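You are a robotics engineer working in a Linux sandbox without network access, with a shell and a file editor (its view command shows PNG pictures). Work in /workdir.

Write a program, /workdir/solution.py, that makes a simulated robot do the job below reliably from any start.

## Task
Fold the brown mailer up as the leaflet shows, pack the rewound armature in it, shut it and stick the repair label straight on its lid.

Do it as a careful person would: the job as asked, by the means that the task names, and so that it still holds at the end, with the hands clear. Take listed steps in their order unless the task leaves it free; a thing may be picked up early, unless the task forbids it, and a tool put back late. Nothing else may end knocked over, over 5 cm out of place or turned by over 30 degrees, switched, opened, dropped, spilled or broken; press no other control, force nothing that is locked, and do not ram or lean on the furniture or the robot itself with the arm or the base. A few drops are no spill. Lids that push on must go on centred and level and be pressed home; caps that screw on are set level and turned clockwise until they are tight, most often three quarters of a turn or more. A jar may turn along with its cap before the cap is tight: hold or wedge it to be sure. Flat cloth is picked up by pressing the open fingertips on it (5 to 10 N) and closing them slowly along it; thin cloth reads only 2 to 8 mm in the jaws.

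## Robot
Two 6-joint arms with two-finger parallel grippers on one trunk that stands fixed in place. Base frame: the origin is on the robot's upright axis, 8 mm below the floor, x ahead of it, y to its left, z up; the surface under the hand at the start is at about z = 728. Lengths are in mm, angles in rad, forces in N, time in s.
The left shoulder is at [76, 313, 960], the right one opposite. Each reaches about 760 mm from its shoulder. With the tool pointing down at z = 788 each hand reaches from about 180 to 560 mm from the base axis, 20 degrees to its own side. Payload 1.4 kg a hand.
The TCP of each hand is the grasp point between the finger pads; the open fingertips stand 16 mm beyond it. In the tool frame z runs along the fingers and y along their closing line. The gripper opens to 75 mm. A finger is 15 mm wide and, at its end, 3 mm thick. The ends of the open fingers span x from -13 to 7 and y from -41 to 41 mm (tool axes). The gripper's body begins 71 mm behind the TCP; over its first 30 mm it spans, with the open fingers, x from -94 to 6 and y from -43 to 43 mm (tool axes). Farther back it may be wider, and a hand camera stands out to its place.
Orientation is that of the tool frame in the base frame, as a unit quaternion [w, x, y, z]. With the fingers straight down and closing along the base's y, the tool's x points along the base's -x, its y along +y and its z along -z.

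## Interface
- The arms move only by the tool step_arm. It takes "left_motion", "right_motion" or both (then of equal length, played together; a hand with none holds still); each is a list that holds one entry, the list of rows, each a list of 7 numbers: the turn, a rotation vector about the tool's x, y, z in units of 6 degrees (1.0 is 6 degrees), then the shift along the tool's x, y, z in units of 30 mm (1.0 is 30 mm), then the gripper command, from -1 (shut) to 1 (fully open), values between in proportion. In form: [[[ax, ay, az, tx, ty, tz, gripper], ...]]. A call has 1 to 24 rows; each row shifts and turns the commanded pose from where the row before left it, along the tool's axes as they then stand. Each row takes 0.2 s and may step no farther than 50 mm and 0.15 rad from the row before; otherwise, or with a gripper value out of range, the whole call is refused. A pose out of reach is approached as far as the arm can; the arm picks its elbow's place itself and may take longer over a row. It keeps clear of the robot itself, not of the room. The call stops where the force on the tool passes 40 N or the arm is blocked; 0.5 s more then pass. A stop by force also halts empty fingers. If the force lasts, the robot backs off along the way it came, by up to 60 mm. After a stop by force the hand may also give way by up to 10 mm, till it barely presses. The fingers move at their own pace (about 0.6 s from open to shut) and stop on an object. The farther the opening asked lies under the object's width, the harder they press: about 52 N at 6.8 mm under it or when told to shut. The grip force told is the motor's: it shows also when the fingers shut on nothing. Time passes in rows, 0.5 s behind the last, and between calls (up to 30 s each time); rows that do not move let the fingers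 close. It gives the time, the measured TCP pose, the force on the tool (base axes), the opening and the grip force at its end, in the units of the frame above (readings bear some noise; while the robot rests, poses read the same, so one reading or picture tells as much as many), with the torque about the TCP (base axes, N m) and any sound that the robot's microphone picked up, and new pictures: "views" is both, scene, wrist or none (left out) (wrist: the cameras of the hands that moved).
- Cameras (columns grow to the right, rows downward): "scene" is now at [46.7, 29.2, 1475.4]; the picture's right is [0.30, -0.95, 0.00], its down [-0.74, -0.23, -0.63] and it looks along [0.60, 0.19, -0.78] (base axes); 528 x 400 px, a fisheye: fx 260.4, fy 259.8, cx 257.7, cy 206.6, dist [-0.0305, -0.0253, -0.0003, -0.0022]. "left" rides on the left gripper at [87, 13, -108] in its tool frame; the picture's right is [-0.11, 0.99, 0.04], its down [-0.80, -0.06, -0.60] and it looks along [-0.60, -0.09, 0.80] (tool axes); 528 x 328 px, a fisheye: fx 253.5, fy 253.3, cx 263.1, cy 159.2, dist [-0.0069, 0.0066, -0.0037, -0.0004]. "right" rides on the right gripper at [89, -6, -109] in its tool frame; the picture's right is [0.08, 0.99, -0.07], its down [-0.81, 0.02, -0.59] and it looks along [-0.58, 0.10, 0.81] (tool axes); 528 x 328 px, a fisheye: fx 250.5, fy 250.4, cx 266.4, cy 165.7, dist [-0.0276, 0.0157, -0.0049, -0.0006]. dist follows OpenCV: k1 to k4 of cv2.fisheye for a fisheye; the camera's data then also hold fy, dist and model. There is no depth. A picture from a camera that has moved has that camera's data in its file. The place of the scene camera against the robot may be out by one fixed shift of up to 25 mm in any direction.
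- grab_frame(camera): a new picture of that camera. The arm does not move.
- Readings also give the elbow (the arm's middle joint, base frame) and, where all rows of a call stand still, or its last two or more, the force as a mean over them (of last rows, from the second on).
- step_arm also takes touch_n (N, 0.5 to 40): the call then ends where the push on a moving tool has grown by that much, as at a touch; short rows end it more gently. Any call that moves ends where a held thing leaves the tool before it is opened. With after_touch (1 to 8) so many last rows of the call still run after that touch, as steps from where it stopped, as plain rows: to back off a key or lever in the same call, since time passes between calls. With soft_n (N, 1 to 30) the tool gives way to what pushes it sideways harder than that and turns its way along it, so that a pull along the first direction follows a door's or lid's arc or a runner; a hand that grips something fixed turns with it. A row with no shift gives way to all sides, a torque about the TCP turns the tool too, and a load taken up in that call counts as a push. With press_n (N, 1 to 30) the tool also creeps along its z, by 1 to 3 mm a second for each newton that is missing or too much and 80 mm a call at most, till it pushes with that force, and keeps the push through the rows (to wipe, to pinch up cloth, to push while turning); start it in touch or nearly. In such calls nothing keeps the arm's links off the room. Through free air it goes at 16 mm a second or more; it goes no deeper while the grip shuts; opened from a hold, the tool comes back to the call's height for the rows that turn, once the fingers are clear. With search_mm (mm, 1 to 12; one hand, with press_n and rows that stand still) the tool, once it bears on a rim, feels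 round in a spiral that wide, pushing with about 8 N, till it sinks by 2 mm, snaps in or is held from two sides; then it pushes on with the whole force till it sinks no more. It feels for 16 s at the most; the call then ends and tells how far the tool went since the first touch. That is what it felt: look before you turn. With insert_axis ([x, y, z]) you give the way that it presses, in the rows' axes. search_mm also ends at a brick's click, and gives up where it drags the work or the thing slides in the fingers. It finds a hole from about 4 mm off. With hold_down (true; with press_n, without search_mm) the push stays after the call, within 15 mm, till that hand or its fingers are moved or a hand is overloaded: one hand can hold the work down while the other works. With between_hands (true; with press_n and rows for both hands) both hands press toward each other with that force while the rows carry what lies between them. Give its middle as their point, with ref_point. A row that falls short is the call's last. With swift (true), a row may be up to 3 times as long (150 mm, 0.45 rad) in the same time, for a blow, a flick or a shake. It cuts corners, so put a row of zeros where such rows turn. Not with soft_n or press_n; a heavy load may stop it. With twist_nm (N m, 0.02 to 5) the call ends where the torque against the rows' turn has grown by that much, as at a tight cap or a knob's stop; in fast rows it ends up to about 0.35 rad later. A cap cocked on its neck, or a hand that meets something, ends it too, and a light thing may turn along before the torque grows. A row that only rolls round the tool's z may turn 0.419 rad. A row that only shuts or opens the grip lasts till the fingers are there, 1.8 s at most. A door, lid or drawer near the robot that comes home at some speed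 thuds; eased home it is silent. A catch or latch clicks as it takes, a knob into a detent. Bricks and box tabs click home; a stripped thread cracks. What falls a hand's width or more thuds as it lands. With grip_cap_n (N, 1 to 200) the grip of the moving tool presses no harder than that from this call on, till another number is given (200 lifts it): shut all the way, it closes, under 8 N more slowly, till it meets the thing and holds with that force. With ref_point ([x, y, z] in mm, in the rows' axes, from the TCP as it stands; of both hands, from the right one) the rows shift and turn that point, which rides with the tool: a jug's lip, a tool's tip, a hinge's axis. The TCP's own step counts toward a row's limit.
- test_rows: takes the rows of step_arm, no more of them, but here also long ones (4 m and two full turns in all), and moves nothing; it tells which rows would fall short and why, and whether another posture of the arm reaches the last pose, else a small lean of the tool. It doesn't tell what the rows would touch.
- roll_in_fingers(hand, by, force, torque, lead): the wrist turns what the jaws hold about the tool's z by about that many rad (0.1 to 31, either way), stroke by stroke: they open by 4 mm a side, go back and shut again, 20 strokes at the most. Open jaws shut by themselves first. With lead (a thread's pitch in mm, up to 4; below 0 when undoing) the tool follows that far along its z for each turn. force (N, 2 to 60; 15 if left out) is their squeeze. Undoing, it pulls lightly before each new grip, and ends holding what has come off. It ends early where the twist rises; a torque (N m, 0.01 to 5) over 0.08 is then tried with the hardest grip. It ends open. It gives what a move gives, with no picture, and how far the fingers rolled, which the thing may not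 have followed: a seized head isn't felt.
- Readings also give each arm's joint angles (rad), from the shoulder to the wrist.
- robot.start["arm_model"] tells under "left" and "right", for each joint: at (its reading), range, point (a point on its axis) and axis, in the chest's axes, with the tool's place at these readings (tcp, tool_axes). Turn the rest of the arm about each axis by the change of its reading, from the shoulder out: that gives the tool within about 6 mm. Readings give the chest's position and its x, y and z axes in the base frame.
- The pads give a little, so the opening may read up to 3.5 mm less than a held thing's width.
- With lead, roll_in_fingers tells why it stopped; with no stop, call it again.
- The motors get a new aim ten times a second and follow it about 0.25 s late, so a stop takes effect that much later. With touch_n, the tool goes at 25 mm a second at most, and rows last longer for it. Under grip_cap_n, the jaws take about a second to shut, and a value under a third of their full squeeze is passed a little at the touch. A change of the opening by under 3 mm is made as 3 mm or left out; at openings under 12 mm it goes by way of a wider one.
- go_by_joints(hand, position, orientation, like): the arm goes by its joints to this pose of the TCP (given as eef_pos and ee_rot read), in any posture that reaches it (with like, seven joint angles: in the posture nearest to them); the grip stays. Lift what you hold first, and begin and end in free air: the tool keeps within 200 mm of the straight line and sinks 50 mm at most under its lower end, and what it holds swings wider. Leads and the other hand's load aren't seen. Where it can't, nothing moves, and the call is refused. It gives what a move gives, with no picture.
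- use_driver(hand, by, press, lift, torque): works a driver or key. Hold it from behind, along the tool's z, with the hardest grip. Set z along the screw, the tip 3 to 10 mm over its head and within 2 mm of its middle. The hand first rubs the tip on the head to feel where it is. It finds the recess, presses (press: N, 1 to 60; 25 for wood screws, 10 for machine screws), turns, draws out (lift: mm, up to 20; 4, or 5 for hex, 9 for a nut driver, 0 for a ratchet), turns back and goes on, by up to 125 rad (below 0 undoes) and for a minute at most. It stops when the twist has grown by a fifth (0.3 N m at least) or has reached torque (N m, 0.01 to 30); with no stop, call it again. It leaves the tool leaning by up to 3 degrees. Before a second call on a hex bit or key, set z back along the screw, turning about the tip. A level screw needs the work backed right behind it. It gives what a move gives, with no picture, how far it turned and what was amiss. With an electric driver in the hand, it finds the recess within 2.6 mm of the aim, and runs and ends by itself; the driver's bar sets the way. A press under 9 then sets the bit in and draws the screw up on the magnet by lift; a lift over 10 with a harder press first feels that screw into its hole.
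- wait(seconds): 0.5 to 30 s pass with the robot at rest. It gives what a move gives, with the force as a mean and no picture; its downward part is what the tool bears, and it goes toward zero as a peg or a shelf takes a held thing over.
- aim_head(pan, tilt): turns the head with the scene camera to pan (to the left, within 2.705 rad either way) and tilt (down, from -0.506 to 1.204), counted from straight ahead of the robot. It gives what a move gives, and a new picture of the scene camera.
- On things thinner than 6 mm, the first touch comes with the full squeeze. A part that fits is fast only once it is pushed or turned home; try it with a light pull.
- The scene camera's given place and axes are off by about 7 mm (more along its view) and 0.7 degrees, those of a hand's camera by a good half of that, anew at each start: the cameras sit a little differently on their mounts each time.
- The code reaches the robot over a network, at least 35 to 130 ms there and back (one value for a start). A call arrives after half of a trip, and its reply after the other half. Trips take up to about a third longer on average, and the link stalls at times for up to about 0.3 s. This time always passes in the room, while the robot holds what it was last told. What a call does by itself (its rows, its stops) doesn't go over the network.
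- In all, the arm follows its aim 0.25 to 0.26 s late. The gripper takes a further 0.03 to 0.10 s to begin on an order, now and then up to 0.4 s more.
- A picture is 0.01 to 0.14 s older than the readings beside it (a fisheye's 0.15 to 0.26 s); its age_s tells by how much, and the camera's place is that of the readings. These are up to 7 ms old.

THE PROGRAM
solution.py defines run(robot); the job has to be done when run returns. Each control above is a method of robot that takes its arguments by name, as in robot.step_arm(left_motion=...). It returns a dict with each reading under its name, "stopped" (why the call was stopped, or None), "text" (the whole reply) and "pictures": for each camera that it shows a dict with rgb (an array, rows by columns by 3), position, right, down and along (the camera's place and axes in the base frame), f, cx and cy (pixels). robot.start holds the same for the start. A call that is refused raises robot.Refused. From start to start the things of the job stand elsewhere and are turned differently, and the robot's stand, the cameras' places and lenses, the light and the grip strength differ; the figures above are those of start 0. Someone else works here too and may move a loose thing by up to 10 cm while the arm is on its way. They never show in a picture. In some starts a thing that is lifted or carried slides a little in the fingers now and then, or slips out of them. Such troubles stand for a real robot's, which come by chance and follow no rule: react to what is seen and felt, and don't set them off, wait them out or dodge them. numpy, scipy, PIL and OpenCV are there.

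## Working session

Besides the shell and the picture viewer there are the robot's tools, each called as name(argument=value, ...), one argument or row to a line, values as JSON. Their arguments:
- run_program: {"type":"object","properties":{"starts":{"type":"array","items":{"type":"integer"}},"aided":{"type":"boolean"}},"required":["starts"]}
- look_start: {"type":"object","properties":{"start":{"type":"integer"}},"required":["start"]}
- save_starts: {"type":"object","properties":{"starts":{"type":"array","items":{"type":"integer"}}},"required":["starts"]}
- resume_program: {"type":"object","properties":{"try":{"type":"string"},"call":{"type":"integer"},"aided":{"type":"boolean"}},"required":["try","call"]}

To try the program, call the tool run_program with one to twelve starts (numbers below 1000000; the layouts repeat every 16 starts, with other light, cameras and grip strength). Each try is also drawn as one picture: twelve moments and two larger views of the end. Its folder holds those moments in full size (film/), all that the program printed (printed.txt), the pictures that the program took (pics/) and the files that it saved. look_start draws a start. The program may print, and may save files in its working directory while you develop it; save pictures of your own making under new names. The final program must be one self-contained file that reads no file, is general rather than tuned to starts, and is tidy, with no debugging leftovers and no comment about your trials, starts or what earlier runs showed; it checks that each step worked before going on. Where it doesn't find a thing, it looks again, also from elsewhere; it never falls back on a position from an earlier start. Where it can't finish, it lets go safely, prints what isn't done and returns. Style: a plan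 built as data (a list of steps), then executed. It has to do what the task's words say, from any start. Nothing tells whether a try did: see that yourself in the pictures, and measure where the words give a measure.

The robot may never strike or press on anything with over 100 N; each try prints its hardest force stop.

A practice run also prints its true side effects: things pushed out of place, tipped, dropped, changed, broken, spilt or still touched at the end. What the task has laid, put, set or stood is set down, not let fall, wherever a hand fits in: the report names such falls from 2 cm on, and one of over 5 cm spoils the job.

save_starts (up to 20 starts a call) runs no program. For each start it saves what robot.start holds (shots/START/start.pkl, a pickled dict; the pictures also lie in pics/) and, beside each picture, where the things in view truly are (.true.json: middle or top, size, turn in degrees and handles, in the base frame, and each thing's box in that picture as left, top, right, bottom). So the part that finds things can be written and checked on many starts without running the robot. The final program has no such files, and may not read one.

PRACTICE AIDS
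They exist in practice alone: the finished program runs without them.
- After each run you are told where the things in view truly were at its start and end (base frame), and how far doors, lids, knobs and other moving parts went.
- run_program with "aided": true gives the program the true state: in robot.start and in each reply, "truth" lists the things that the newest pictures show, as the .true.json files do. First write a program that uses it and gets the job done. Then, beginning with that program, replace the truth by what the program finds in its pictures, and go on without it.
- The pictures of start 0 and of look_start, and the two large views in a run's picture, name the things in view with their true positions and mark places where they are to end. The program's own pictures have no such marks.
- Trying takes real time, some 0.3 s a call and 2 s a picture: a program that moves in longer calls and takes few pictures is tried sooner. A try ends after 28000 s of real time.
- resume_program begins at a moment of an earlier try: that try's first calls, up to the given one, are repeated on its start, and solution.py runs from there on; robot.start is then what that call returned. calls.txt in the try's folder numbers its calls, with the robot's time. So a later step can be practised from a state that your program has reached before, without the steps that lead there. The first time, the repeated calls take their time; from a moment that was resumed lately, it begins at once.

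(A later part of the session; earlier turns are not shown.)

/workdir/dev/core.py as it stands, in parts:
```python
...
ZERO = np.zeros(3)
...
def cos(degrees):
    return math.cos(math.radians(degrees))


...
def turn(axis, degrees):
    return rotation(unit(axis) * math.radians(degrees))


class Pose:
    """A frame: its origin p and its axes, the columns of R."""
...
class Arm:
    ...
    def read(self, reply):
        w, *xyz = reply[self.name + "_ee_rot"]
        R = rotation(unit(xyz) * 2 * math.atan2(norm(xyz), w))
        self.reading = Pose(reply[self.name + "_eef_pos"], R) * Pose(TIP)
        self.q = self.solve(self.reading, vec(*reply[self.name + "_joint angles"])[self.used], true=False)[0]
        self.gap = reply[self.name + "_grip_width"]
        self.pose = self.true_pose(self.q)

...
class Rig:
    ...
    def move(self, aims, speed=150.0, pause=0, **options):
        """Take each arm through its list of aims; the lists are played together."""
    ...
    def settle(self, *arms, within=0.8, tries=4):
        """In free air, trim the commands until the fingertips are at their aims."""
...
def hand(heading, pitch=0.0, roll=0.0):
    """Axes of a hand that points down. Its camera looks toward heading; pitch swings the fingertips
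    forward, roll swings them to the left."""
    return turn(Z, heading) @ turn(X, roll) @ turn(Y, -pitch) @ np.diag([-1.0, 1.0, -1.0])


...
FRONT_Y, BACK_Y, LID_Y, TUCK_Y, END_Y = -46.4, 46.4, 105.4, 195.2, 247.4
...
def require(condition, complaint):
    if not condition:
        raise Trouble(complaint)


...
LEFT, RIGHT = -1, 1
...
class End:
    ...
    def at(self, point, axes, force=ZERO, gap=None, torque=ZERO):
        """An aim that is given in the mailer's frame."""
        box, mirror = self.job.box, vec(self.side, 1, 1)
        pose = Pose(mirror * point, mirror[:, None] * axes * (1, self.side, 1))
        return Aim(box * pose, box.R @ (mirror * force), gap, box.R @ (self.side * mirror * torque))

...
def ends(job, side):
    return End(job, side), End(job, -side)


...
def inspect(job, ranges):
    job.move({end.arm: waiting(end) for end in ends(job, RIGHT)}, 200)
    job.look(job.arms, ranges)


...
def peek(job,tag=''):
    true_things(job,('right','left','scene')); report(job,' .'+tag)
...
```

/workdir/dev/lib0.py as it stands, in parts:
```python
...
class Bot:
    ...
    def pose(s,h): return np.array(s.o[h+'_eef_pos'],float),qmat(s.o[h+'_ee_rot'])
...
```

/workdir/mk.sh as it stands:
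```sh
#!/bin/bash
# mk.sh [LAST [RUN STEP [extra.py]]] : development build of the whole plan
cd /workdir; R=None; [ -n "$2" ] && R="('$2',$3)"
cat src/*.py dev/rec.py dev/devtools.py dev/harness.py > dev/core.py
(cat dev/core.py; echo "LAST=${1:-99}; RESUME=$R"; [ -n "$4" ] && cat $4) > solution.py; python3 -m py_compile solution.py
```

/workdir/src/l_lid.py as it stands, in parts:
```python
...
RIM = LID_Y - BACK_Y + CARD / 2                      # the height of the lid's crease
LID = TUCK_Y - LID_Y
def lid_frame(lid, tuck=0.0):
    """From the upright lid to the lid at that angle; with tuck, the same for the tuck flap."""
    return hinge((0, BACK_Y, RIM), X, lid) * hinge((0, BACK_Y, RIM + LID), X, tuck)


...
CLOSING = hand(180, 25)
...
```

```bash
cd /workdir && cat src/l_lid.py src/z_plan.py && cat dev/once.py dev/harness.py
```

```text
# ---------------------------------------------------------------- the lid

RIM = LID_Y - BACK_Y + CARD / 2                      # the height of the lid's crease
LID = TUCK_Y - LID_Y


def lid_frame(lid, tuck=0.0):
    """From the upright lid to the lid at that angle; with tuck, the same for the tuck flap."""
    return hinge((0, BACK_Y, RIM), X, lid) * hinge((0, BACK_Y, RIM + LID), X, tuck)


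def holding_tuck(end, lid=0.0, tuck=0.0, moment=0.0, down=0.0, lid_moment=0.0, gap=0.0, off=0.0):
    """A hand's aim on the tuck flap, with the moments that it puts on the flap's crease and on the lid's."""
    pose = lid_frame(lid, tuck) * Pose((25, BACK_Y, RIM + LID + 16), hand(180, 60)) * Pose(-off * Z)
    force = lid_frame(lid).R @ vec(0, (moment - lid_moment) / LID, -down)
    lever = lid_frame(lid)((20, BACK_Y, RIM + LID)) - pose.p
    return end.at(pose.p, pose.R, force, gap, moment * X + np.cross(lever, force))


def grip_tuck(job, end):
    job.move({end.arm: [holding_tuck(end, gap=40, off=off) for off in (120, 70)]})
    job.settle(end.arm, within=1.5)
    job.move({end.arm: holding_tuck(end, gap=40)}, 100)
    job.grip(end.arm, 30)
    require(holds_card(end.arm), "the tuck flap was missed")


def fold_wing(job, side):
    """One finger sweeps a wing round, and the jaws squeeze it onto the lid; it springs back to about square."""
    near, far = ends(job, side)
    arm, holder = near.arm, far.arm
    inspect(job, {})
    grip_tuck(job, far)
    hold = holder.aim

    def behind(angle, moment=0.0, radius=36.0, off=2.0, rise=0.0, gap=None):
        swing = turn(Z, -angle)
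        point = vec(WING_X, BACK_Y, 108 + rise) + swing @ vec(radius, off, 0)
        gap = max(0.0, BACK_Y + 3 - point[1]) if gap is None else gap
        return near.at(point + vec(5, gap / 2, 0), hand(180, 48), swing @ Y * -moment / radius, gap)

    def countering(aim):
        torque = np.cross(aim.pose.p - hold.pose.p, aim.force) * Z
        return hold._replace(force=-0.7 * aim.force - 4 * Z, torque=-0.7 * torque)

    job.move({arm: [behind(-10, radius=120, rise=50), behind(-15, radius=60), behind(-15)]})
    sweep = [behind(0, off=5), behind(15, 120, off=5), behind(30, 80, off=4), behind(60, 70), behind(90, 80),
             behind(120, 100), behind(150, 140)]
    job.move({arm: sweep, holder: [countering(aim) for aim in sweep]}, 80)
    job.move({arm: behind(175, radius=34, gap=6)._replace(gap=0), holder: hold}, grip_cap_n=15)
    job.move({arm: [*(behind(angle) for angle in (150, 120, 90, 70)), behind(40, radius=90, rise=40)]}, grip_cap_n=200)
    job.move({holder: holding_tuck(far, gap=40)}, grip_cap_n=200)
    job.move({holder: holding_tuck(far, gap=40, off=120)})
    job.folds["wing", side] = 95


def fold_tuck(job):
    end = End(job, LEFT)
    inspect(job, {("wing", LEFT): (60, 120), ("wing", RIGHT): (60, 120)})
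    job.park(job.right)
    grip_tuck(job, end)
    job.move({end.arm: [holding_tuck(end, *stage) for stage in (
        (0, 0, 0, 4), (0, 15, 280, 4), (0, 30, 230, 4), (-3, 60, 200, 4), (-8, 88, 230, 4, -60))]}, 120)
    peek(job, "tuck")  # DEV
    job.robot.wait(seconds=5)
    job.move({end.arm: [holding_tuck(end, 0, 50, down=2), holding_tuck(end, 0, 48, gap=30)]}, grip_cap_n=200)
    job.move({end.arm: [holding_tuck(end, 0, 48, gap=30, off=90), end.at((150, -30, 200), hand(180, 30))]})
    job.folds.update(tuck=44)


CLOSING = hand(180, 25)
LID_AJAR = {"lid": (-10, 95), "tuck": (20, 115)}

# The angles of the lid and the tuck flap on their way down, and the moments that their creases then need.
# The flap is bent first, while the lid's crease is still stiff.
TUCKING = [(5, 65, 100, 120), (8, 84, 180, 160), (10, 97, 215, 180), (10, 108, 240, 180), (11, 118, 255, 200),
           (17, 119, 240, 270), (24, 119, 225, 240), (32, 119, 215, 200), (41, 119, 205, 190), (50, 119, 200, 190),
           (58, 119, 190, 210), (65, 118, 180, 230), (71, 116, 170, 250)]


def tucking(end, lid, tuck, moment=0.0, lid_moment=0.0, off=1.5):
    """The open jaws sit over the tuck flap's crease; the front fingertip leads the flap, the other one the lid."""
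    radius, lean = np.interp(tuck, (60, 85), (38, 33)), turn(X, np.interp(lid, (10, 70), (-10, 32)))
    flap, (_, normal, upward), closing = lid_frame(lid, tuck), lid_frame(lid).R.T, lean @ Y
    finger, foot = flap((-15, BACK_Y + off, RIM + LID + radius)), lid_frame(lid)((0, BACK_Y + off, RIM))
    gap = (foot - finger) @ normal / (closing @ normal) + max(0, 97 - tuck) / 2
    lever = (finger + gap * closing - foot) @ upward
    on_flap = moment / radius
    on_lid = (lid_moment - on_flap * (radius + LID * cos(tuck))) / lever
    force = -on_flap * flap.R[:, 1] - on_lid * normal
    return end.at(finger + closing * gap / 2 - 2 * lean @ CLOSING[:, 2], lean @ CLOSING, force, gap)


def shut_lid(job):
    """Lead the tuck flap in behind the front wall while the other hand backs the mailer, and press the lid down."""
    end, other = ends(job, LEFT)
    arm, holder = end.arm, other.arm
    inspect(job, LID_AJAR)
    lid, tuck = job.folds["lid"], job.folds["tuck"]
    behind = [other.at(point, hand(90, 0, 50), gap=0) for point in ((190, 80, 80), (120, 75, 42), (48, 70, 40), (48, 55, 40))]
    job.move({holder: behind, arm: [end.at((150, -30, 200), CLOSING), end.at((50, 10, 215), CLOSING, gap=50),
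                                    tucking(end, lid, tuck, off=15)]})
    job.settle(arm, holder, within=1.2)
    job.move({arm: tucking(end, lid, tuck)}, 60)
    lag, backward = ZERO, job.box.R @ Y
    for aim in (tucking(end, *stage) for stage in TUCKING):
        job.move({arm: aim._replace(pose=Pose(lag) * aim.pose),
                  holder: behind[-1]._replace(force=-max(0, aim.force @ backward) * backward)}, 70)
        lag = np.clip(lag + 0.8 * (aim.pose.p - arm.pose.p), -15, 15)
        peek(job, f"{(job.box.R.T @ (arm.pose.p - aim.pose.p)).round()[1:]}")  # DEV
    job.move({arm: [end.at(lid_frame(lid)((-10, BACK_Y + 4, RIM + LID - 32)) - 28 * Y, CLOSING, -down * Z, 56)
                    for lid, down in ((72, 4), (80, 5), (90, 9))], holder: behind[-1]}, 60)
    job.robot.wait(seconds=10)
    peek(job, "pressed")  # DEV
    job.move({arm: [end.at((-10, -40, z), CLOSING) for z in (66, 130)], holder: behind[2::-1]}, 100)
    job.folds.update(lid=90, tuck=90)
    inspect(job, LID_AJAR)
    require(job.folds["lid"] > 85, "the lid did not stay shut")


# ---------------------------------------------------------------- the plan

Step = namedtuple("Step", "what action arguments tries", defaults=((), 3))

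PLAN = [
    Step("find the things", wake),
    Step("learn where the hands are", learn_roughly),
    Step("make room", clear_way),
    Step("lay the blank sideways", turn_sideways),
    Step("learn exactly where the hands and the blank are", learn_exactly),
    Step("raise the front wall", raise_front),
    Step("crease the front and back walls", crease_walls),
    Step("turn the mailer to face the robot", turn_to_face),
    Step("fold the left ears in", fold_ears, (LEFT,)),
    Step("fold the right ears in", fold_ears, (RIGHT,)),
    Step("roll the right side wall over its ears", roll_side, (RIGHT,)),
    Step("roll the left side wall over its ears", roll_side, (LEFT,)),
    Step("pack the armature", pack),
    Step("fold the lid's left wing", fold_wing, (LEFT,)),
    Step("fold the lid's right wing", fold_wing, (RIGHT,)),
    Step("fold the tuck flap", fold_tuck),
    Step("shut the lid", shut_lid),
]


def perform(job, step):
    """Carry a step out, trying again where its check fails; tells whether it worked."""
    for _ in range(step.tries):
        try:
            step.action(job, *step.arguments)
            return True
        except (Trouble, job.robot.Refused) as trouble:
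            print(f"{step.what}: {trouble}")
            job.let_go()
    return False


def run(robot):
    job = Job(robot)
    for k, step in enumerate(PLAN):
        if not perform(job, step):
            print("Not done:", "; ".join(left.what for left in PLAN[k:]))
            return
    print("The armature is packed, and the mailer is shut and labelled.")
PLAN=[s._replace(tries=1) if k>4 else s for k,s in enumerate(PLAN)]
# development harness: runs PLAN[FIRST:LAST], logs truth against belief, saves the job's state after each step
import time as _time
def true_things(job,cams=('scene',)):
    job.robot.tag='dev'; T={}
    for c in cams:
        for t in job.robot.grab_frame(camera=c).get('truth',[]): T[t['name']]=t
    job.robot.tag=''; return T
FOLDNAME={'front wall':'front','back wall':'back','lid':'lid','tuck flap':'tuck'}
for s_,n_ in ((-1,'left'),(1,'right')):
    for a_,b_ in (('outer wall','outer'),('wall top','top'),('inner wall','inner'),('front ear','front ear'),('back ear','back ear'),('lid wing','wing')): FOLDNAME[n_+' '+a_]=(b_,s_)
def report(job,tag='',T=None):
    T=T or job.robot.truth; m=T.get('brown mailer'); o=[]
    if m and job.box:
        true=flat_pose(*(vec(*m['centre'])-1.5*Z),m['yaw'])
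        if 'learn' in tag: o+=['frame',true.p-job.box.p]; job.dev=job.box*true.inverse()
        e=job.box.inverse()*getattr(job,'dev',Pose())*true; b=tuple(int(v) for v in(*m['centre'][:2],m['yaw']))
        if ':' in tag: o+=[b]
        if max(*abs(e.p[:2]),abs(e.yaw))>1.5: o+=[f'err {e.p[0]:.0f},{e.p[1]:.0f},{e.yaw:.0f}']
        if m['tilt']>1: o+=[f"tilt {m['tilt']}"]
    for n,t in sorted(T.items()):
        if 'now' in t:
            k=SHORT[n[13:]]; b=job.folds.get(FOLDNAME[n[13:]],0)
            if abs(t['now']-_SEEN.get(k,0))>2.5 or 'look' in tag and abs(b-t['now'])>9: o.append(f"{k}={t['now']:.0f}"+(f"({b:.0f})" if abs(b-t['now'])>3 and 'look' in tag else '')); _SEEN[k]=t['now']
    if ':' in tag: note(*(f'UNR {k[0]}:{k[1]}{k[2]}{v}' for k,v in _UN.items()),f'#{job.robot.n}',tag,*o); print(); _UN.clear()
    else: note(tag,*o)
def peek(job,tag=''):
    true_things(job,('right','left','scene')); report(job,' .'+tag)
def save_state(job,k):
    r=job.robot; job.robot=None
    class P(pickle.Pickler):
        def persistent_id(s,o): return o.__name__ if isinstance(o,type) and globals().get(o.__name__) is o else None
    with open(f'state{k}.pkl','wb') as f: P(f).dump((job,r.n))
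    job.robot=r
def load_state(path):
    class U(pickle.Unpickler):
        def persistent_load(s,n): return globals()[n]
    return U(open(path,'rb')).load()
def run(robot):
    robot=dev_start(robot); first=0
    if RESUME:
        import glob
        first=RESUME[1]; job,robot.n=load_state(glob.glob(f'/workdir/runs/{RESUME[0]}*/state{first}.pkl')[0]); job.robot=robot
    else: job=Job(robot)
    for k,step in list(enumerate(PLAN))[first:LAST]:
        try: ok=perform(job,step)
        except Exception as e:
            note('CRASH',repr(e),[(f.name,f.lineno) for f in traceback.extract_tb(e.__traceback__)[1:7]]); ok=False
        report(job,f'{k}:{step.action.__name__}')
        if not ok: break
        save_state(job,k+1)
    note('cpu',_time.process_time())
```

```bash
cd /workdir && cat dev/lidsim.py dev/lidopt.py && cat dev/devtools.py dev/rec.py
```

```text
import sys; sys.path.insert(0,'/workdir/dev')
from core import *
H=BACK_Y+1j*RIM; rad=np.pi/180
n=lambda a:np.exp(1j*a*rad); d=lambda a:1j*n(a); dot=lambda a,b:(a*np.conj(b)).real; cross=lambda a,b:(np.conj(a)*b).imag
def comp(lean): c=np.array([cos(lean),sin(lean)]); return 5.5*np.outer(c,c)+np.array([[2.2,.8],[.8,2.8]])
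mul=lambda M,z:M[0,0]*z.real+M[0,1]*z.imag+1j*(M[1,0]*z.real+M[1,1]*z.imag)
class Sim:
    def __init__(s,N,fmax=0,tmax=78,err=1.,seed=0):
        g=np.random.default_rng(seed); G=lambda k:err*k*g.normal(size=N); s.G=G; s.kb,s.fb,s.wb,s.roll=14.3,21.5,15,4
        s.st=.9*np.exp(G(.15)); s.sl=s.st*np.exp(G(.12)); s.mu=.5*np.exp(G(.15)); s.rub=abs(G(30)); s.bias=G(.35)+1j*G(.6); s.off=G(2)+1j*G(2); s.ct=np.clip(.6+G(.02),.55,.65)
        s.fmax=fmax+G(3)*(fmax>0); s.tp=.645*(tmax+G(4)-11)-6; s.fp=np.maximum(0,.6*(s.fmax-11)-6); s.f=s.fp+6*(fmax>0); s.t=s.tp+6
        s.seen=(s.f+G(2.5),s.t+G(4)); s.P=None; z=np.zeros(N); s.b=z.copy(); s.v=[z.copy(),z.copy(),z+0j,z.copy()]; s.T=[z.copy() for _ in range(5)]; s.s=None; s.out=z>1; s.lost=z>1
    def go(s,P,F,lean,gap,steps=260,stop=0.):
        new=(P+mul(comp(np.mean(lean)),F),lean,gap)
        if s.P is None: s.P=P+0*s.f; s.last=new
        for k in range(steps):
            w=min(1,k/(.65*steps)); cmd,lean,gap=(a+w*(b-a) for a,b in zip(s.last,new)); K=np.linalg.inv(comp(np.mean(lean)))
            f,t=s.f,s.t; le=lean+.17*dot(s.P-cmd+mul(comp(np.mean(lean)),F*w),n(lean))*0; c=n(le); L=s.P+s.off-s.b; apex=H+LID*d(f); tip=apex+52*d(f+t); a=L-c*gap/2; b=L+c*gap/2
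            p1=1.5-dot(a-apex,n(f+t)); p2=1.5+dot(a-tip,c); pad=p2<p1; N1=4*np.clip(np.minimum(p1,p2),0,6)*~s.lost
            s.lost|=pad&(N1>0)&(dot(c,-n(f+t))<.15)
            nn=np.where(pad,c,-n(f+t)); at=np.where(pad,tip,a); N2=4*np.maximum(0,1.5-dot(b-H,n(f))); N3=4*np.maximum(0,1.5+dot(apex-b,c))
            da,db=(a-s.s[0],b-s.s[1]) if s.s else (0,0); dl=le-s.s[2] if s.s else 0; s.s=a,b,le; df,dt,_,ds=s.v
            s.T[0]=np.clip(s.T[0]+3*(dot(da-1j*rad*(df*(at-H)+dt*(at-apex)),1j*nn)+s.roll*rad*(dl-df-dt)),-s.mu*N1,s.mu*N1)
            s.T[1]=np.clip(s.T[1]+3*dot(db,d(f)),-s.mu*N2,s.mu*N2)
            fl=18*s.sl+s.rub*(f>35); s.T[2]=np.clip(s.T[2]+60*df,-fl,fl); s.T[3]=np.clip(s.T[3]+30*dt,-17*s.st,17*s.st)
            F1=nn*(N1+1j*s.T[0]); F2=-N2*n(f)+s.T[1]*d(f); F3=-N3*c
            low=tip.imag<60; s.out=np.where(low,s.out,tip.real<-43.5); N4=4*np.maximum(0,-43.4-tip.real)*(low&~s.out)
            s.fmax=np.maximum(s.fmax,f); s.fp=np.maximum(s.fp,s.ct*(f-11)-6); s.tp=np.maximum(s.tp,s.ct*(t-11)-6)
            Ml=s.sl*(2.95*(f-s.fp)+s.kb*f*np.clip((s.fb+s.wb-s.fmax)/s.wb,0,1)**1.5)-8*np.sin(f*rad)+s.T[2]; Mt=s.st*2.8*(t-s.tp)+s.T[3]
            Qf=cross(at-H,F1)+cross(b-H,F2)+cross(apex-H,F3)+cross(tip-H,N4)-Ml-50*np.maximum(0,f-91); Qt=cross(at-apex,F1)+cross(tip-apex,N4)-Mt; S=F1+F2+F3
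            fb=.5*(4.5-S.imag); s.T[4]=np.clip(s.T[4]+4*ds,-fb,fb); Qb=S.real-s.T[4]-(stop+.2*s.b)*np.clip(s.b+1,0,1)*(stop>0)
            Q=[Qf/2500,Qt/500,(mul(K,cmd-s.P)+s.bias-S)/16,Qb/20]; s.v=[.86*v+q for v,q in zip(s.v,Q)]
            s.f=s.f+s.v[0]; s.t=s.t+s.v[1]; s.P=s.P+s.v[2]; s.b=s.b+s.v[3]
        s.last=new; s.r=dot(a-apex,d(f+t)); s.inside=low&~s.out&(tip.imag<54)
def stage(f,t,Mt,Ml,r,lean,extra=0,off=1.5):
    """extra>0: the back finger stands that far off; the front one works by friction"""
    apex=H+LID*d(f); c=n(lean); a=apex+r*d(f+t)+off*n(f+t); N=Mt/r; need=Ml-N*(r+LID*np.cos(t*rad))
    span=dot(H+off*n(f)-a,n(f))/dot(c,n(f)); F=-N*n(f+t)+(need/(LID*np.sin(t*rad))*d(f+t) if extra>0 else -need/dot(a+span*c-H,d(f))*n(f))
    gap=np.minimum(span+abs(extra),75); return a+c*gap/2,F,lean,gap
def play(s,first,path,gain=.8,show=True,stop=1,clip=15):
    s.go(*first(*s.seen,15),60); s.bias0=s.bias; lag=-mul(comp(0),s.bias)*.7; P,F,l,g=first(*s.seen,1.5); s.go(P+lag,F,l,g,150); o=[]; s.log=[]
    for P,F,l,g in path:
        s.go(P+lag,F,l,g,stop=stop*max(.01,np.mean(F.real))); lag=lag+gain*(P-s.P); lag=np.clip(lag.real,-clip,clip)+1j*np.clip(lag.imag,-clip,clip)
        s.log.append((s.f,s.t,(s.P-P).real,(s.P-P).imag))
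        pc=lambda v:'%.0f'%v[0] if len(v)==1 else '%.0f-%.0f'%tuple(np.percentile(v,(3,97))); o.append(f'{pc(s.f)}/{pc(s.t)}r{pc(s.r)}')
    if show: print(' '.join(o),'slide',pc(s.b),'ok %.2f'%s.inside.mean())
    return s.inside.mean()
import sys; sys.path.insert(0,'/workdir/dev')
from lidsim import *
M=lambda a,rest:2.6*(a-np.maximum(rest,.6*(a-11)))+32
names='r0 r fa fb t dg kt kl kc kt2 l0 l1 fe r2 ki'.split()
def trial(p,N,err,seed,show=False,case=None):
    r0,r,fa,fb,t,dg,kt,kl,kc,kt2,l0,l1,fe,r2,ki=p; path=[]
    case=np.arange(N)%4 if case is None else np.full(N,case)
    s=Sim(N,vec(0,0,42,88)[case],vec(78,78,130,105)[case],err=err,seed=seed); f0,t0=s.seen; f0=f0*(case>1)
    ML=lambda f:M(f,f0)+ki*(case<2)*np.interp(f,(0,21.5,36),(0,277,0))
    for w,tt,e in ((0,np.maximum(65,t0+5),15),(.3,np.maximum(84,t0+10),8),(.6,100,0),(.8,(100+t)/2+1,0),(1,t,0)):
        f=f0+fa+w*(fb-fa); P,F,l,g=stage(f,tt,kt*M(tt,t0),kl*ML(f),r,l0,-e); path.append((P-n(l)*dg/2,F,l,g-dg))
    for w in (.12,.25,.4,.6,.8,1):
        f=f0+fb+w*(fe-f0-fb); P,F,l,g=stage(f,t,kt2*M(t,t0),kc*ML(f),r+w*(r2-r),l0+w*(np.minimum(l1,34)-l0),0); path.append((P-n(l)*dg/2,F,l,g-dg))
    play(s,lambda f,t,o:stage(f0,t,0,0,r0,l0,26,o),path,show=show); return s
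if __name__=='__main__':
    m=vec(42,43,8,2,123,2.5,1.15,.72,1.1,.92,5,34,68,40,.9); sd=vec(2,3,3,3,4,3,.15,.2,.2,.15,6,2,2,3,.2); g=np.random.default_rng(int(sys.argv[1])); N=4000
    for it in range(24):
        Pm=m+sd*g.normal(size=(N,len(m))); s=trial(Pm.T,N,1.25,it); ok=s.inside&(s.tp<78)
        m=m+2.2*(Pm[ok].mean(0)-Pm.mean(0)); sd=Pm[ok].std(0)*.95
    print(dict(zip(names,m.round(2).tolist())))
    for c in (0,2,3): trial(m,400,1,99,True,c)
import sys, pickle, re, traceback
np.set_printoptions(precision=1, suppress=True, linewidth=200)
def note(*a):
    print(re.sub(r' +',' ',' '.join(f'{x:.1f}' if isinstance(x,float) else str(x) for x in a)).replace('[ ','['),flush=True,end=' | ')
def dev_start(robot):
    sys.stdout=open('out.txt','w',buffering=1)
    return Rec(robot)
SHORT={'front wall':'F','back wall':'B','lid':'lid','tuck flap':'tuck'}
for s_ in ('left','right'):
    for a_,b_ in (('outer wall','o'),('wall top','t'),('inner wall','i'),('front ear','fe'),('back ear','be'),('lid wing','w')): SHORT[s_+' '+a_]=s_[0].upper()+b_
_SEEN={}; _ALL={}
def truth(rig,cams=('scene',),tag='',show=True):
    T={}; rig.robot.tag=tag
    for c in cams:
        for t in rig.robot.grab_frame(camera=c).get('truth',[]): T[t['name']]=t
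    rig.robot.tag=''
    m=T.get('brown mailer')
    for n,sg in (('front',-1),('back',1)):
        w=T.get(f'brown mailer {n} wall')
        if w and not m:
            yaw=bearing(sg*vec(*w['axis'])); m={'centre':w['pivot']-sg*46.4*turn(Z,yaw)[:,1],'yaw':yaw,'tilt':0}
    ang={SHORT[n[13:]]:int(t['now']) for n,t in T.items() if 'now' in t}
    box=flat_pose(m['centre'][0],m['centre'][1],m['centre'][2]-1.4,m['yaw']) if m else None
    snd=re.findall(r'^.*(?:sound|heard).*$',rig.heard,re.M); rig.heard=''
    if m: ang['box']=tuple(int(v) for v in (*m['centre'],m['yaw'],m['tilt']))
    if show:
        new={k:v for k,v in sorted(ang.items()) if np.abs(np.subtract(v,_SEEN.get(k,0))).max()>1}; _SEEN.update(new)
        note(f'#{rig.robot.n}',tag,' '.join(f'{k}={v}' for k,v in new.items()),*snd)
    _ALL.update(ang); ang=dict(_ALL)
    return box,ang,T
def dev_rig(robot,start):
    robot=dev_start(robot); rig=Rig(robot); errs,p,yaw=pickle.load(open(f'/workdir/cal/{start}.pkl','rb'))
    for a,e in zip(rig.arms,errs): a.errors=e; a.read(robot.start); rig.rebase(a)
    rig.box=flat_pose(*p,yaw); return rig
def AT(rig,p,R,F=ZERO,gap=None): return Aim(rig.box*Pose(p,R),rig.box.R@vec(*F),gap)
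def where(rig,a): return f"{a.name[0]} {(rig.box.inverse()*a.pose).p} F{rig.box.R.T@a.push()}"
import os
def mark(rig,name):
    st=[{k:v for k,v in a.__dict__.items()} for a in rig.arms]
    def enc(v):
        if isinstance(v,Pose): return ('P',v.p,v.R)
        if isinstance(v,Aim): return ('A',[enc(u) for u in v])
        return ('V',v)
    extra={k:enc(v) for k,v in rig.__dict__.items() if k not in('robot','left','right','arms')}
    pickle.dump(([{k:enc(v) for k,v in s.items()} for s in st],extra,rig.robot.n),open(f'/workdir/cal/{name}.pkl','wb'))
    note('MARK',name,rig.robot.n)
def resume(robot,name):
    robot=dev_start(robot); st,extra,n=pickle.load(open(f'/workdir/cal/{name}.pkl','rb'))
    def dec(v): return Pose(v[1],v[2]) if v[0]=='P' else Aim(*[dec(u) for u in v[1]]) if v[0]=='A' else v[1]
    rig=Rig.__new__(Rig); rig.robot=robot; robot.n=n; rig.arms=[]
    for s in st:
        a=Arm.__new__(Arm); a.__dict__.update({k:dec(v) for k,v in s.items()}); rig.arms.append(a)
    rig.left,rig.right=rig.arms; rig.__dict__.update({k:dec(v) for k,v in extra.items()}); return rig
def upd(rig,tag='',cams=('right','left','scene')):
    b,ang,_=truth(rig,cams,tag)
    if b: rig.box=flat_pose(*b.p[:2],rig.box.p[2],b.yaw)
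    return ang
_UN={}
def unreached(a,aim,q,lean):
    t=a.true_pose(q).twist_to(aim.pose)
    f=[f for f in traceback.extract_stack() if f.name not in('unreached','row_to','move','travel','park','<listcomp>','<dictcomp>','push_against','settle')][-1]
    if (norm(t[:3])>.17 or norm(t[3:])>2) and f.name!='calibrate':
        k=(f.name,f.lineno,a.name[0]); _UN[k]=max(_UN.get(k,(0,)),(int(np.degrees(norm(t[:3]))),int(norm(t[3:])),'plate' if lean else ''.join(str(j+1) for j in range(6) if q[j]<max(a.low[j]+.05,ELBOW_BENT[j]+.01) or q[j]>a.high[j]-.05)))
def stopped(r):
    note('STOPPED',(r['stopped'] or '')[11:85],*[l[:5]+l[60:] for l in r['text'].split('\n') if 'short by' in l],[f[1:3] for f in traceback.extract_stack()[-4:-2]])
import pickle as _pk
class Rec:
    """development wrapper: logs every call and reply"""
    def __init__(s,r):
        s._r=r; s.start=r.start; s.Refused=r.Refused; s.n=0; s.tag=''; s.truth={}
        s.f=open('log.pkl','wb'); _pk.dump(('start',{},r.start,''),s.f); s.f.flush()
    def __getattr__(s,name):
        f=getattr(s._r,name)
        def g(**kw):
            s.n+=1
            o=f(**kw); s.truth.update({t['name']:t for t in o.get('truth') or []}); _pk.dump((name,kw,o,s.tag),s.f); s.f.flush(); return o
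        return g
```

```bash
cd /workdir && cat src/i_walls.py src/j_sides.py
```

```text
# ---------------------------------------------------------------- the front and back walls

LEFT, RIGHT = -1, 1
MIDWAY = 25.0                                        # the x at which the long walls are worked
STANDING = {"front": (55, 110), "back": (55, 110)}


class End:
    """One end of the mailer, with the arm on that side. Work is written for the right end and mirrored for the left."""

    def __init__(self, job, side):
        self.job, self.side = job, side
        self.arm = job.right if side == RIGHT else job.left

    def at(self, point, axes, force=ZERO, gap=None, torque=ZERO):
        """An aim that is given in the mailer's frame."""
        box, mirror = self.job.box, vec(self.side, 1, 1)
        pose = Pose(mirror * point, mirror[:, None] * axes * (1, self.side, 1))
        return Aim(box * pose, box.R @ (mirror * force), gap, box.R @ (self.side * mirror * torque))

    def tips(self, offset=ZERO):
        return self.job.box.inverse()(self.arm.pose(offset)) * (self.side, 1, 1)


def press_down(job, arm, at, x, y, axes, force):
    job.move({arm: [at((x, y, 90), axes, gap=0), at((x, y, 20), axes)]})
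    job.move({arm: [at((x, y, 4), axes), at((x, y, 4), axes, -force * Z)]}, 30)


def push_against(job, arm, aims, holder, hold, share, speed):
    """Move arm through aims while the holder takes up a share of their sideways force."""
    job.move({arm: aims, holder: [hold._replace(force=hold.force - share * aim.force * (1, 1, 0)) for aim in aims]}, speed)


def swung(name, angle):
    return hinge((*PANELS[name].point, CARD / 2), PANELS[name].axis, angle)


def tipped(angle):
    """The floor, tipped up about the back crease."""
    return swung("back", -angle)


def lift_front_edge(job, force, height):
    """One finger presses on the front edge, toward the back crease, and carries it up; it then stays off the bench."""
    (left, right), end, gap = job.arms, End(job, RIGHT), 20.0
    edge = FRONT_Y - WALL

    def finger(point, push=ZERO, lean=10.0):
        axes = hand(0, 0, lean)
        return end.at(point + axes[:, 1] * gap / 2, axes, push, gap)

    job.move({right: [finger(vec(MIDWAY, edge - 8, z)) for z in (40, 12)]})
    job.move({right: [finger(vec(MIDWAY, edge - 8, 0)), finger(vec(MIDWAY, edge - 8, 0), -3 * Z),
                      finger(vec(MIDWAY, edge, 0), 3 * (Y - Z))]}, 30)
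    hold = left.aim
    push_against(job, right, [finger(vec(MIDWAY, edge + 2, 0), force * Y - 3 * Z)], left, hold, 0.45, 150)
    met = end.tips(-gap / 2 * Y)[1]
    require(abs(met - edge) < 14, "the finger missed the front edge")
    arc = [finger(tipped(angle)((MIDWAY, met, 0)), tipped(angle).R @ (force * Y + 2 * Z), 10 + max(0, angle - 30) / 4)
           for angle in np.linspace(0, height, 10)]
    push_against(job, right, arc, left, hold, 0.45, 80)
    job.move({right: [finger(tipped(share * height)((MIDWAY, met - off, 0)))
                      for share, off in ((0.8, 0), (0.6, 6), (0.5, 30))], left: hold}, 100)
    peek(job, "free")  # DEV


def holding_front(job, floor, wall, force=ZERO, torque=0.0, gap=0.0):
    """The right hand's aim on the front wall, at that angle to the tipped floor; force acts at the crease."""
    frame = tipped(floor) * swung("front", wall)
    tips = frame((MIDWAY, FRONT_Y - WALL + 35, CARD / 2))
    lever = frame((MIDWAY, FRONT_Y, CARD / 2)) - tips
    return End(job, RIGHT).at(tips, frame.R @ hand(0, 0, 90), force, gap, np.cross(lever, force) - torque * X)


PINNING = hand(0, 0, -35)


def pin_floor(job):
    """The left hand holds the floor down, which the lid's weight would tip up."""
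    at = End(job, RIGHT).at
    job.move({job.left: at((MIDWAY, 120, 160), PINNING)})
    press_down(job, job.left, at, MIDWAY, 25, PINNING, 15)


def raise_front(job):
    """Get a finger under the front wall, grip it, and break the back and front creases."""
    (left, right), at, slant = job.arms, End(job, RIGHT).at, hand(0, 0, -45)
    job.travel({right: at((MIDWAY, -130, 110), hand(0), gap=75), left: at((MIDWAY, 70, 120), slant, gap=0)})
    press_down(job, left, at, MIDWAY, 70, slant, 16)
    job.look([right], {})
    lift_front_edge(job, 11, 36)

    def scoop(floor, depth, gap, force=ZERO, z=0.0):
        axes = hand(0, 0, 55)
        point = tipped(floor)((MIDWAY, FRONT_Y - WALL + depth, z)) + axes[:, 1] * gap / 2
        return at(point, axes, tipped(floor).R @ force, gap)

    job.move({right: [scoop(0, -25, 50, z=40), scoop(0, -15, 50, z=10)]})
    bench = 2.5 + job.touch_down({right: scoop(0, -15, 50, z=2.5)})[right]
    job.move({right: scoop(0, -15, 50, z=bench + 4)})
    job.settle(right, within=1.5)
    job.move({right: scoop(0, 9, 50, z=bench + 4)}, 60)
    note("bench", bench, job.box.inverse()(right.pose.p - right.aim.pose.p + job.box.p))  # DEV
    job.move({right: [scoop(8, 15, 45, (0, 2, 1.5)), scoop(20, 25, 30, (0, 1.5, 2)), scoop(35, 35, 14, (0, 0.5, 1))]}, 60)
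    job.move({right: holding_front(job, 35, 0)}, grip_cap_n=25)
    job.grip(right, 25)
    require(holds_card(right), "the front wall was missed")
    job.move({right: [holding_front(job, floor, 0, tipped(floor).R @ Z * lift)
                      for floor, lift in ((50, 1), (65, 1.4), (50, 0.5), (40, 0))]}, 100)
    job.move({left: [at((MIDWAY, y, z), slant) for y, z in ((70, 4), (90, 130), (270, 150))]})
    job.move({right: [holding_front(job, 40 - wall, wall, -down * Z, torque)
                      for wall, down, torque in ((10, 3, 200), (20, 5, 300), (30, 5, 200), (40, 5, 100))]}, 80)
    job.move({right: [holding_front(job, 0, wall, -7 * Z, 2 * wall) for wall in (60, 75, 90, 100)]}, 100)
    job.move({right: [holding_front(job, 0, wall, -4 * Z, 4 * (wall - 48)) for wall in (80, 60, 48)]}, 100)
    pin_floor(job)
    job.move({right: holding_front(job, 0, 48, gap=25)}, 100, grip_cap_n=200)
    job.move({right: Aim(right.aim.pose * Pose(-50 * Z))})
    job.folds.update(front=47, back=21)


def holds_card(arm):
    return 0.8 < arm.gap < 7


def inspect_sideways(job, ranges):
    at = End(job, RIGHT).at
    job.move({job.right: at((-20, -190, 130), hand(20, 0, 25), gap=75),
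              job.left: at((-30, 215, 150), hand(-35, 10, -25), gap=75)}, 200)
    job.look(job.arms, ranges)


def crease_walls(job):
    """Fold both long walls far beyond upright and hold them there, so that they spring back to about upright."""
    (left, right), at = job.arms, End(job, RIGHT).at
    from_front, from_behind = hand(0, 0, 58), hand(0, 0, -50)

    def on_front(angle, radius, moment):
        frame = swung("front", angle)
        return at(frame((MIDWAY, FRONT_Y - radius, -2.5)), from_front, frame.R @ Z * moment / radius, 0)

    def on_back(angle, radius, moment):
        frame = swung("back", angle)
        return at(frame((MIDWAY, BACK_Y + radius, -2.5)), from_behind, frame.R @ Z * moment / radius, 0)

    job.move({right: at((MIDWAY, -135, 60), from_front, gap=0)})
    front = job.folds["front"]
    job.move({right: [on_front(front - 22, 78, 0), on_front(front - 13, 48, 0)]})
    push_against(job, right, [on_front(*stage) for stage in (
        (50, 48, 0), (70, 48, 80), (90, 48, 170), (105, 48, 210), (120, 45, 240), (135, 42, 270), (143, 40, 350),
        (148, 38, 420))], left, left.aim, 0.4, 80)
    job.move({right: right.aim._replace(force=job.box.R @ vec(0, 3.5, -11))})
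    under = 0.4 * (END_Y - BACK_Y) * sin(job.folds["back"])
    job.move({left: [at((MIDWAY, 25, 4), PINNING), at((MIDWAY, 70, 90), PINNING),
                     *(at((MIDWAY, y, z), from_behind) for y, z in ((265, 140), (265, under), (215, under)))]})
    peek(job, "under")  # DEV
    push_against(job, left, [on_back(*stage) for stage in (
        (22, 180, 0), (40, 175, 80), (55, 150, 110), (65, 90, 130), (75, 50, 150), (90, 50, 180), (105, 50, 210),
        (120, 50, 240), (130, 48, 250), (137, 46, 270))], right, right.aim, 0.6, 100)

    def bearing_down(angle, down, forward):
        return on_back(angle, 44, 0)._replace(force=job.box.R @ vec(0, -forward, -down))

    job.move({left: bearing_down(136, 6, 2.5)})
    peek(job, "both")  # DEV
    stop = on_front(90, 9, 0)._replace(force=job.box.R @ Y * 2.5)
    job.move({right: [*(on_front(*stage) for stage in ((135, 38, 150), (110, 25, 50), (90, 12, 0))), stop]}, 80)
    job.move({left: [bearing_down(142, 9, 3.3), bearing_down(147, 12, 3.8), bearing_down(150, 14, 4)]}, 40)
    job.robot.wait(seconds=12)
    peek(job, "down")  # DEV
    job.move({left: [on_back(*stage) for stage in ((135, 44, 150), (110, 48, 50), (90, 50, 0), (55, 60, 0))],
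              right: [on_front(90, 9, 0), on_front(90, 9, 0), on_front(30, 25, 0), on_front(15, 90, 0)]}, 80)
    job.move({left: at((MIDWAY, 170, 60), from_behind)})
    job.folds.update(front=85, back=85)
    inspect_sideways(job, STANDING)


def slide_mailer(job, goal):
    """Take the mailer by its standing front wall and slide it to goal."""
    left = job.left
    held = swung("front", job.folds["front"] - 90) * Pose((-30, FRONT_Y, 40), hand(0, 15))
    job.park(job.right)
    job.move({left: [Aim(job.box * Pose((-40, -15, 170), hand(0, 15))), Aim(job.box * held * Pose(-40 * Z), gap=36)]})
    job.settle(left, within=1.5)
    job.move({left: Aim(job.box * held)}, 80)
    job.grip(left, 25)
    require(holds_card(left), "the front wall was missed")
    job.move({left: [Aim(job.box.toward(goal, share) * held, -Z) for share in np.linspace(0, 1, 6)]}, 100)
    job.box = goal
    job.move({left: Aim(goal * held, gap=30)}, 100, grip_cap_n=200)
    job.move({left: Aim(goal * held * Pose(-80 * Z))})


def turn_to_face(job):
    job.move({job.left: [End(job, RIGHT).at((-30, y, 235), hand(0, 15, roll)) for y, roll in ((180, -20), (0, -10))]})
    slide_mailer(job, job.facing)


# ---------------------------------------------------------------- the ears and side walls

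def ends(job, side):
    return End(job, side), End(job, -side)


def waiting(end):
    """Beside the mailer, clear of it and with a view of it."""
    return end.at((195, 10, 150), hand(180, 35), gap=75)


def inspect(job, ranges):
    job.move({end.arm: waiting(end) for end in ends(job, RIGHT)}, 200)
    job.look(job.arms, ranges)


ON_FLOOR = hand(180, 35, -10)


def hold_floor(job, end):
    job.move({end.arm: end.at((100, -15, 100), ON_FLOOR, gap=0)})
    press_down(job, end.arm, end.at, 15, 0, ON_FLOOR, 16)


def leave_floor(job, end):
    job.move({end.arm: [end.at((15, 0, 4), ON_FLOOR), end.at((20, -8, 95), ON_FLOOR), waiting(end)._replace(gap=0)]})


def push_ear(job, end, wall):
    """The shut fingertips sweep an ear round, low down so that its wall stays up."""
    back, height = (1 if wall == "back" else -1), 14.0
    axes = hand(90, 20 + 5 * back, 48)
    crease = vec(EAR_X, back * (BACK_Y + height * cos(job.folds[wall])), height)

    def behind(angle, moment, radius=31.0):
        swing = turn(Z, -back * angle)
        return end.at(crease + swing @ vec(radius, 7 * back, 0), axes, swing @ Y * -back * moment / radius, 0)

    way = [(180, 20 * back, 80), (172, 62 * back + 10, 25)]
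    job.move({end.arm: [*(end.at(point, axes, gap=0) for point in way), behind(-30, 0, 58)]})
    job.move({end.arm: [behind(*stage) for stage in ((-45, 0), (-20, 0), (10, 50), (25, 60), (45, 30), (70, 40),
                                                     (95, 55), (120, 68), (135, 75), (150, 85))]}, 70)
    job.robot.wait(seconds=7)
    peek(job, "ear")  # DEV
    job.move({end.arm: [*(behind(*stage) for stage in ((130, 40), (110, 20), (90, 0), (70, 0))),
                        end.at((135, 0, 25), axes), end.at((160, -10, 90), axes)]}, 100)


def straighten_front(job, end):
    """Pushing on its ears leaves the front wall leaning out; a nudge sets it up again."""
    def outside(angle, x=65.0, z=42.0, force=0.0):
        frame = swung("front", angle - 90)
        return end.at(frame((x, FRONT_Y - 6, z)), frame.R @ hand(180, 40), force * Y, 0)

    job.move({end.arm: [outside(80, 120, 92), outside(58, z=67), outside(58)]})
    job.move({end.arm: outside(95, force=2.5)}, 80)
    job.move({end.arm: [outside(75), outside(80, 120, 92), waiting(end)]})


def fold_ears(job, side):
    near, far = ends(job, side)
    ears = {("front ear", side): (-15, 120), ("back ear", side): (-15, 120)}
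    inspect(job, {**STANDING, **ears})
    hold_floor(job, far)
    for wall in ("front", "back"):
        push_ear(job, near, wall)
    straighten_front(job, near)
    leave_floor(job, far)
    job.folds.update(dict.fromkeys(ears, 90))
    inspect(job, {**STANDING, **ears})


def holding_back(end, angle=91.0, force=ZERO, gap=0.0, off=0.0, tilt=Pose()):
    """A hand's aim on the foot of the lid, with the back wall at that angle."""
    pose = tilt * swung("back", angle - 90) * Pose((68, BACK_Y, 80), hand(180, 52)) * Pose(-off * Z)
    return end.at(pose.p, pose.R, force, gap)


def grip_back(job, end):
    angle = job.folds["back"]
    job.move({end.arm: [holding_back(end, angle, gap=55, off=off) for off in (125, 100)]})
    job.settle(end.arm, within=1.5)
    job.move({end.arm: holding_back(end, angle, gap=55)}, 100)
    job.grip(end.arm, 40)
    require(holds_card(end.arm), "the lid was missed")
    job.move({end.arm: [holding_back(end, (angle + 91) / 2, -3 * Z), holding_back(end, force=vec(0, -1, -10))]}, 80)


def release_back(job, end):
    job.move({end.arm: holding_back(end, 88)})
    job.move({end.arm: holding_back(end, 86, gap=45)}, grip_cap_n=200)
    job.move({end.arm: holding_back(end, 86, gap=45, off=115)})


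def rolling(end, outer, curl, radius, roll, gap, force, inward=0.0):
    """The inner finger's aim on the inner wall, radius from its crease, with the outer wall at that angle and the
    rest curled by that much. Without a gap, the other finger stays just outside the outer wall."""
    frame = panel_poses({("outer", RIGHT): outer, ("top", RIGHT): curl / 2, ("inner", RIGHT): curl / 2})["inner", RIGHT]
    point = frame((INNER_X + radius, 0, np.interp(curl, (0, 90), (-3, 0))))
    axes = hand(90, np.interp(outer, (30, 80), (5, 32)), roll)
    gap = (100.5 - point[0]) / cos(roll) if gap is None else gap
    push = frame.R @ Z * force * (Z if curl > 100 else 1) - inward * X
    return end.at(point - axes[:, 1] * gap / 2, axes, push, gap)


ROLL = [(35, 10, 47, 33, 0, 0.5), (50, 8, 45, 35, 0, 0.6), (65, 8, 42, 38, 20, 0.7), (78, 8, 36, 41, 50, 0.8),
        (90, 10, 30, 41, 60, 1.5), (90, 30, 30, 41, 60, 4), (90, 50, 33, 41, None, 2.5), (90, 65, 38, 41, None, 1.5),
        (90, 90, 40, 30, None, 1.5), (90, 112, 42, 22, None, 2), (90, 135, 45, 15, None, 2), (90, 158, 48, 4, None, 2)]


def latch_side(job, near, far):
    """Squeeze the rolled wall, draw its inner half down until the tab drops into its slot, and press it home."""
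    arm, holder, astride, on_top = near.arm, far.arm, hand(90, 32, -2), hand(90, 25)

    def around(x, z, gap, force=ZERO):
        return near.at((x, 0, z), astride, force, gap)

    job.move({arm: around(95, 22, 0)}, 100, pause=2, grip_cap_n=20)
    job.move({arm: [around(96, 20, 0, 5 * X), around(98, 20, 16, 5 * X)],
              holder: holding_back(far, force=vec(4, -1, -12))}, 100, grip_cap_n=200)
    peek(job, "open")  # DEV
    job.move({arm: around(98, 10, 16, vec(5, 0, -6))}, 30)
    peek(job, "drawn")  # DEV
    job.move({arm: [around(96, 12, 16), around(95, 14, 26), around(95, 75, 30)],
              holder: holding_back(far, force=vec(0, -1, -8))}, 100)
    job.move({arm: [near.at((92, -8, 78), on_top, gap=30), near.at((92, -8, 75), on_top, gap=0)]})
    job.settle(arm, within=1.5)
    job.move({arm: [near.at((92, -8, 63), on_top, -14 * Z), near.at((92, -8, 66), on_top)]}, 50)
    job.move({arm: Aim(arm.aim.pose * Pose(-40 * Z))})


def roll_side(job, side):
    near, far = ends(job, side)
    arm, holder, scooping = near.arm, far.arm, hand(90, 5, 30)
    grip_back(job, far)
    tilt = Pose(5 * Z) * hinge((OUTER_X, 0, 0), Y, 3) * hinge((0, BACK_Y, 0), X, -8)
    job.move({holder: holding_back(far, tilt=tilt), arm: near.at((240, -5, 90), scooping, gap=0)})
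    peek(job, "tilt")  # DEV
    job.move({arm: near.at((240, -5, 15), scooping)}, 100)
    job.move({arm: [near.at((x, -5, 3), scooping) for x in (238, 215)]}, 40)
    job.move({arm: [rolling(near, outer, curl, 50, 33, 0, 1, 1.5) for outer, curl in ((8, 8), (15, 14), (25, 16))],
              holder: [holding_back(far, force=-6 * Z), holding_back(far, force=vec(-1, -1, -12))]}, 70)
    peek(job, "scooped")  # DEV
    push_against(job, arm, [rolling(near, *stage) for stage in ROLL],
                 holder, holding_back(far, force=vec(0, -1, -12)), 0.7, 70)
    peek(job, "rolled")  # DEV
    job.robot.wait(seconds=6)
    job.heard = ""
    latch_side(job, near, far)
    note("click" in job.heard)  # DEV
    release_back(job, far)
    job.folds.update({(part, side): 90 for part in ("outer", "top", "inner", "front ear", "back ear")})
    inspect(job, {**STANDING, ("outer", side): (20, 95)})
    require(job.folds["outer", side] > 80, "the side wall did not lock")
```

```bash
cd /workdir && cat dev/ed.py && cat > tmp/e.py <<'EOF'
import sys; sys.path.insert(0,'dev'); from ed import *
s=open('src/l_lid.py').read()
s=s[:s.index('CLOSING = hand(180, 25)')]+'''CLOSING = hand(180, 25)
LID_AJAR = {"lid": (-10, 95), "tuck": (20, 115)}
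TUCKED = 123.0                                       # bent so far, the tuck flap passes inside the front wall


def crease_moment(angle, rest):
    """The moment that holds a broken crease at an angle."""
    return 2.6 * (angle - max(rest, 0.6 * (angle - 11))) + 32


def tucking(end, lid, tuck, moment=0.0, lid_moment=0.0, radius=41.5, lean=11.0, wider=0.0, off=1.5):
    """The open jaws sit over the tuck flap's crease; the front fingertip leads the flap, the other one the lid."""
    axes, closing = turn(X, lean) @ CLOSING, turn(X, lean) @ Y
    flap, (_, normal, upward) = lid_frame(lid, tuck), lid_frame(lid).R.T
    finger, foot = flap((-15, BACK_Y + off, RIM + LID + radius)), lid_frame(lid)((0, BACK_Y + off, RIM))
    span = (foot - finger) @ normal / (closing @ normal)
    on_flap = moment / radius
    on_lid = (lid_moment - on_flap * (radius + LID * cos(tuck))) / ((finger + span * closing - foot) @ upward)
    gap = min(span + wider, 75)
    return end.at(finger + closing * gap / 2 - 5 * axes[:, 2], axes, -on_flap * flap.R[:, 1] - on_lid * normal, gap)


def tucking_way(end, lid, tuck):
    """The aims that bend the flap, while the lid's crease is still stiff, and then carry both down."""
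    def lid_moment(angle):
        return crease_moment(angle, lid) + (lid == 0) * np.interp(angle, (0, 21.5, 36), (0, 212, 0))

    bending = [(lid + 8, max(65, tuck + 5), 11), (lid + 5.5, max(84, tuck + 10), 4), (lid + 3, 100, -4),
               (lid + 1, 113, -4), (lid, TUCKED, -4)]
    carrying = [(lid + share * (68 - lid), 41.5 - 3.5 * share, 11 + 23 * share)
                for share in (0.12, 0.25, 0.4, 0.6, 0.8, 1)]
    return [*(tucking(end, angle, bent, 1.2 * crease_moment(bent, tuck), 0.72 * lid_moment(angle), wider=wider)
              for angle, bent, wider in bending),
            *(tucking(end, angle, TUCKED, 0.87 * crease_moment(TUCKED, tuck), 1.04 * lid_moment(angle), radius, lean, -4)
              for angle, radius, lean in carrying)]


def shut_lid(job):
    """Lead the tuck flap in behind the front wall while the other hand backs the mailer, and press the lid down."""
    end, other = ends(job, LEFT)
    arm, holder = end.arm, other.arm
    inspect(job, LID_AJAR)
    lid, tuck = job.folds["lid"] * (job.folds["lid"] > 8), job.folds["tuck"]
    behind = [other.at(point, hand(90, 0, 50), gap=0) for point in ((190, 80, 80), (120, 75, 42), (48, 70, 40), (48, 55, 40))]
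    job.move({holder: behind, arm: [end.at((150, -30, 200), CLOSING), end.at((50, 10, 215), CLOSING, gap=50),
                                    tucking(end, lid, tuck, wider=26, off=15)]})
    job.settle(arm, holder, within=1.2)
    job.move({arm: tucking(end, lid, tuck, wider=26)}, 60)
    lag, backward = ZERO, job.box.R @ Y
    for aim in tucking_way(end, lid, tuck):
        job.move({arm: aim._replace(pose=Pose(lag) * aim.pose),
                  holder: behind[-1]._replace(force=-max(0, aim.force @ backward) * backward)}, 70)
        lag = np.clip(lag + 0.8 * (aim.pose.p - arm.pose.p), -15, 15)
        peek(job, f"{(job.box.R.T @ (arm.pose.p - aim.pose.p)).round()[1:]}")  # DEV
    job.move({arm: [end.at(lid_frame(lid)((-10, BACK_Y + 4, RIM + LID - 32)) - 28 * Y, CLOSING, -down * Z, 56)
                    for lid, down in ((72, 4), (80, 5), (90, 9))], holder: behind[-1]}, 60)
    job.robot.wait(seconds=10)
    peek(job, "pressed")  # DEV
    job.move({arm: [end.at((-10, -40, z), CLOSING) for z in (66, 130)], holder: behind[2::-1]}, 100)
    job.folds.update(lid=90, tuck=90)
    inspect(job, LID_AJAR)
    require(job.folds["lid"] > 85, "the lid did not stay shut")


'''
open('src/l_lid.py','w').write(s)
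EOF
python3 tmp/e.py && ./mk.sh 99 090_start16 16 dev/once.py
```

```text
def sub(f,old,new,n=1):
    p='/workdir/'+(f if '/' in f else 'src/'+f); s=open(p).read()
    assert s.count(old)>=1 and (n==0 or s.count(old)==n),(f,s.count(old),old[:60])
    open(p,'w').write(s.replace(old,new))
def span(f,a,b,new):
    """replace from the start of a up to (not including) b; b=None: to the end"""
    p='/workdir/'+(f if '/' in f else 'src/'+f); s=open(p).read()
    assert s.count(a)==1,(f,s.count(a),a[:60]); i=s.index(a); j=len(s) if b is None else s.index(b,i+1)
    open(p,'w').write(s[:i]+new+s[j:])
```

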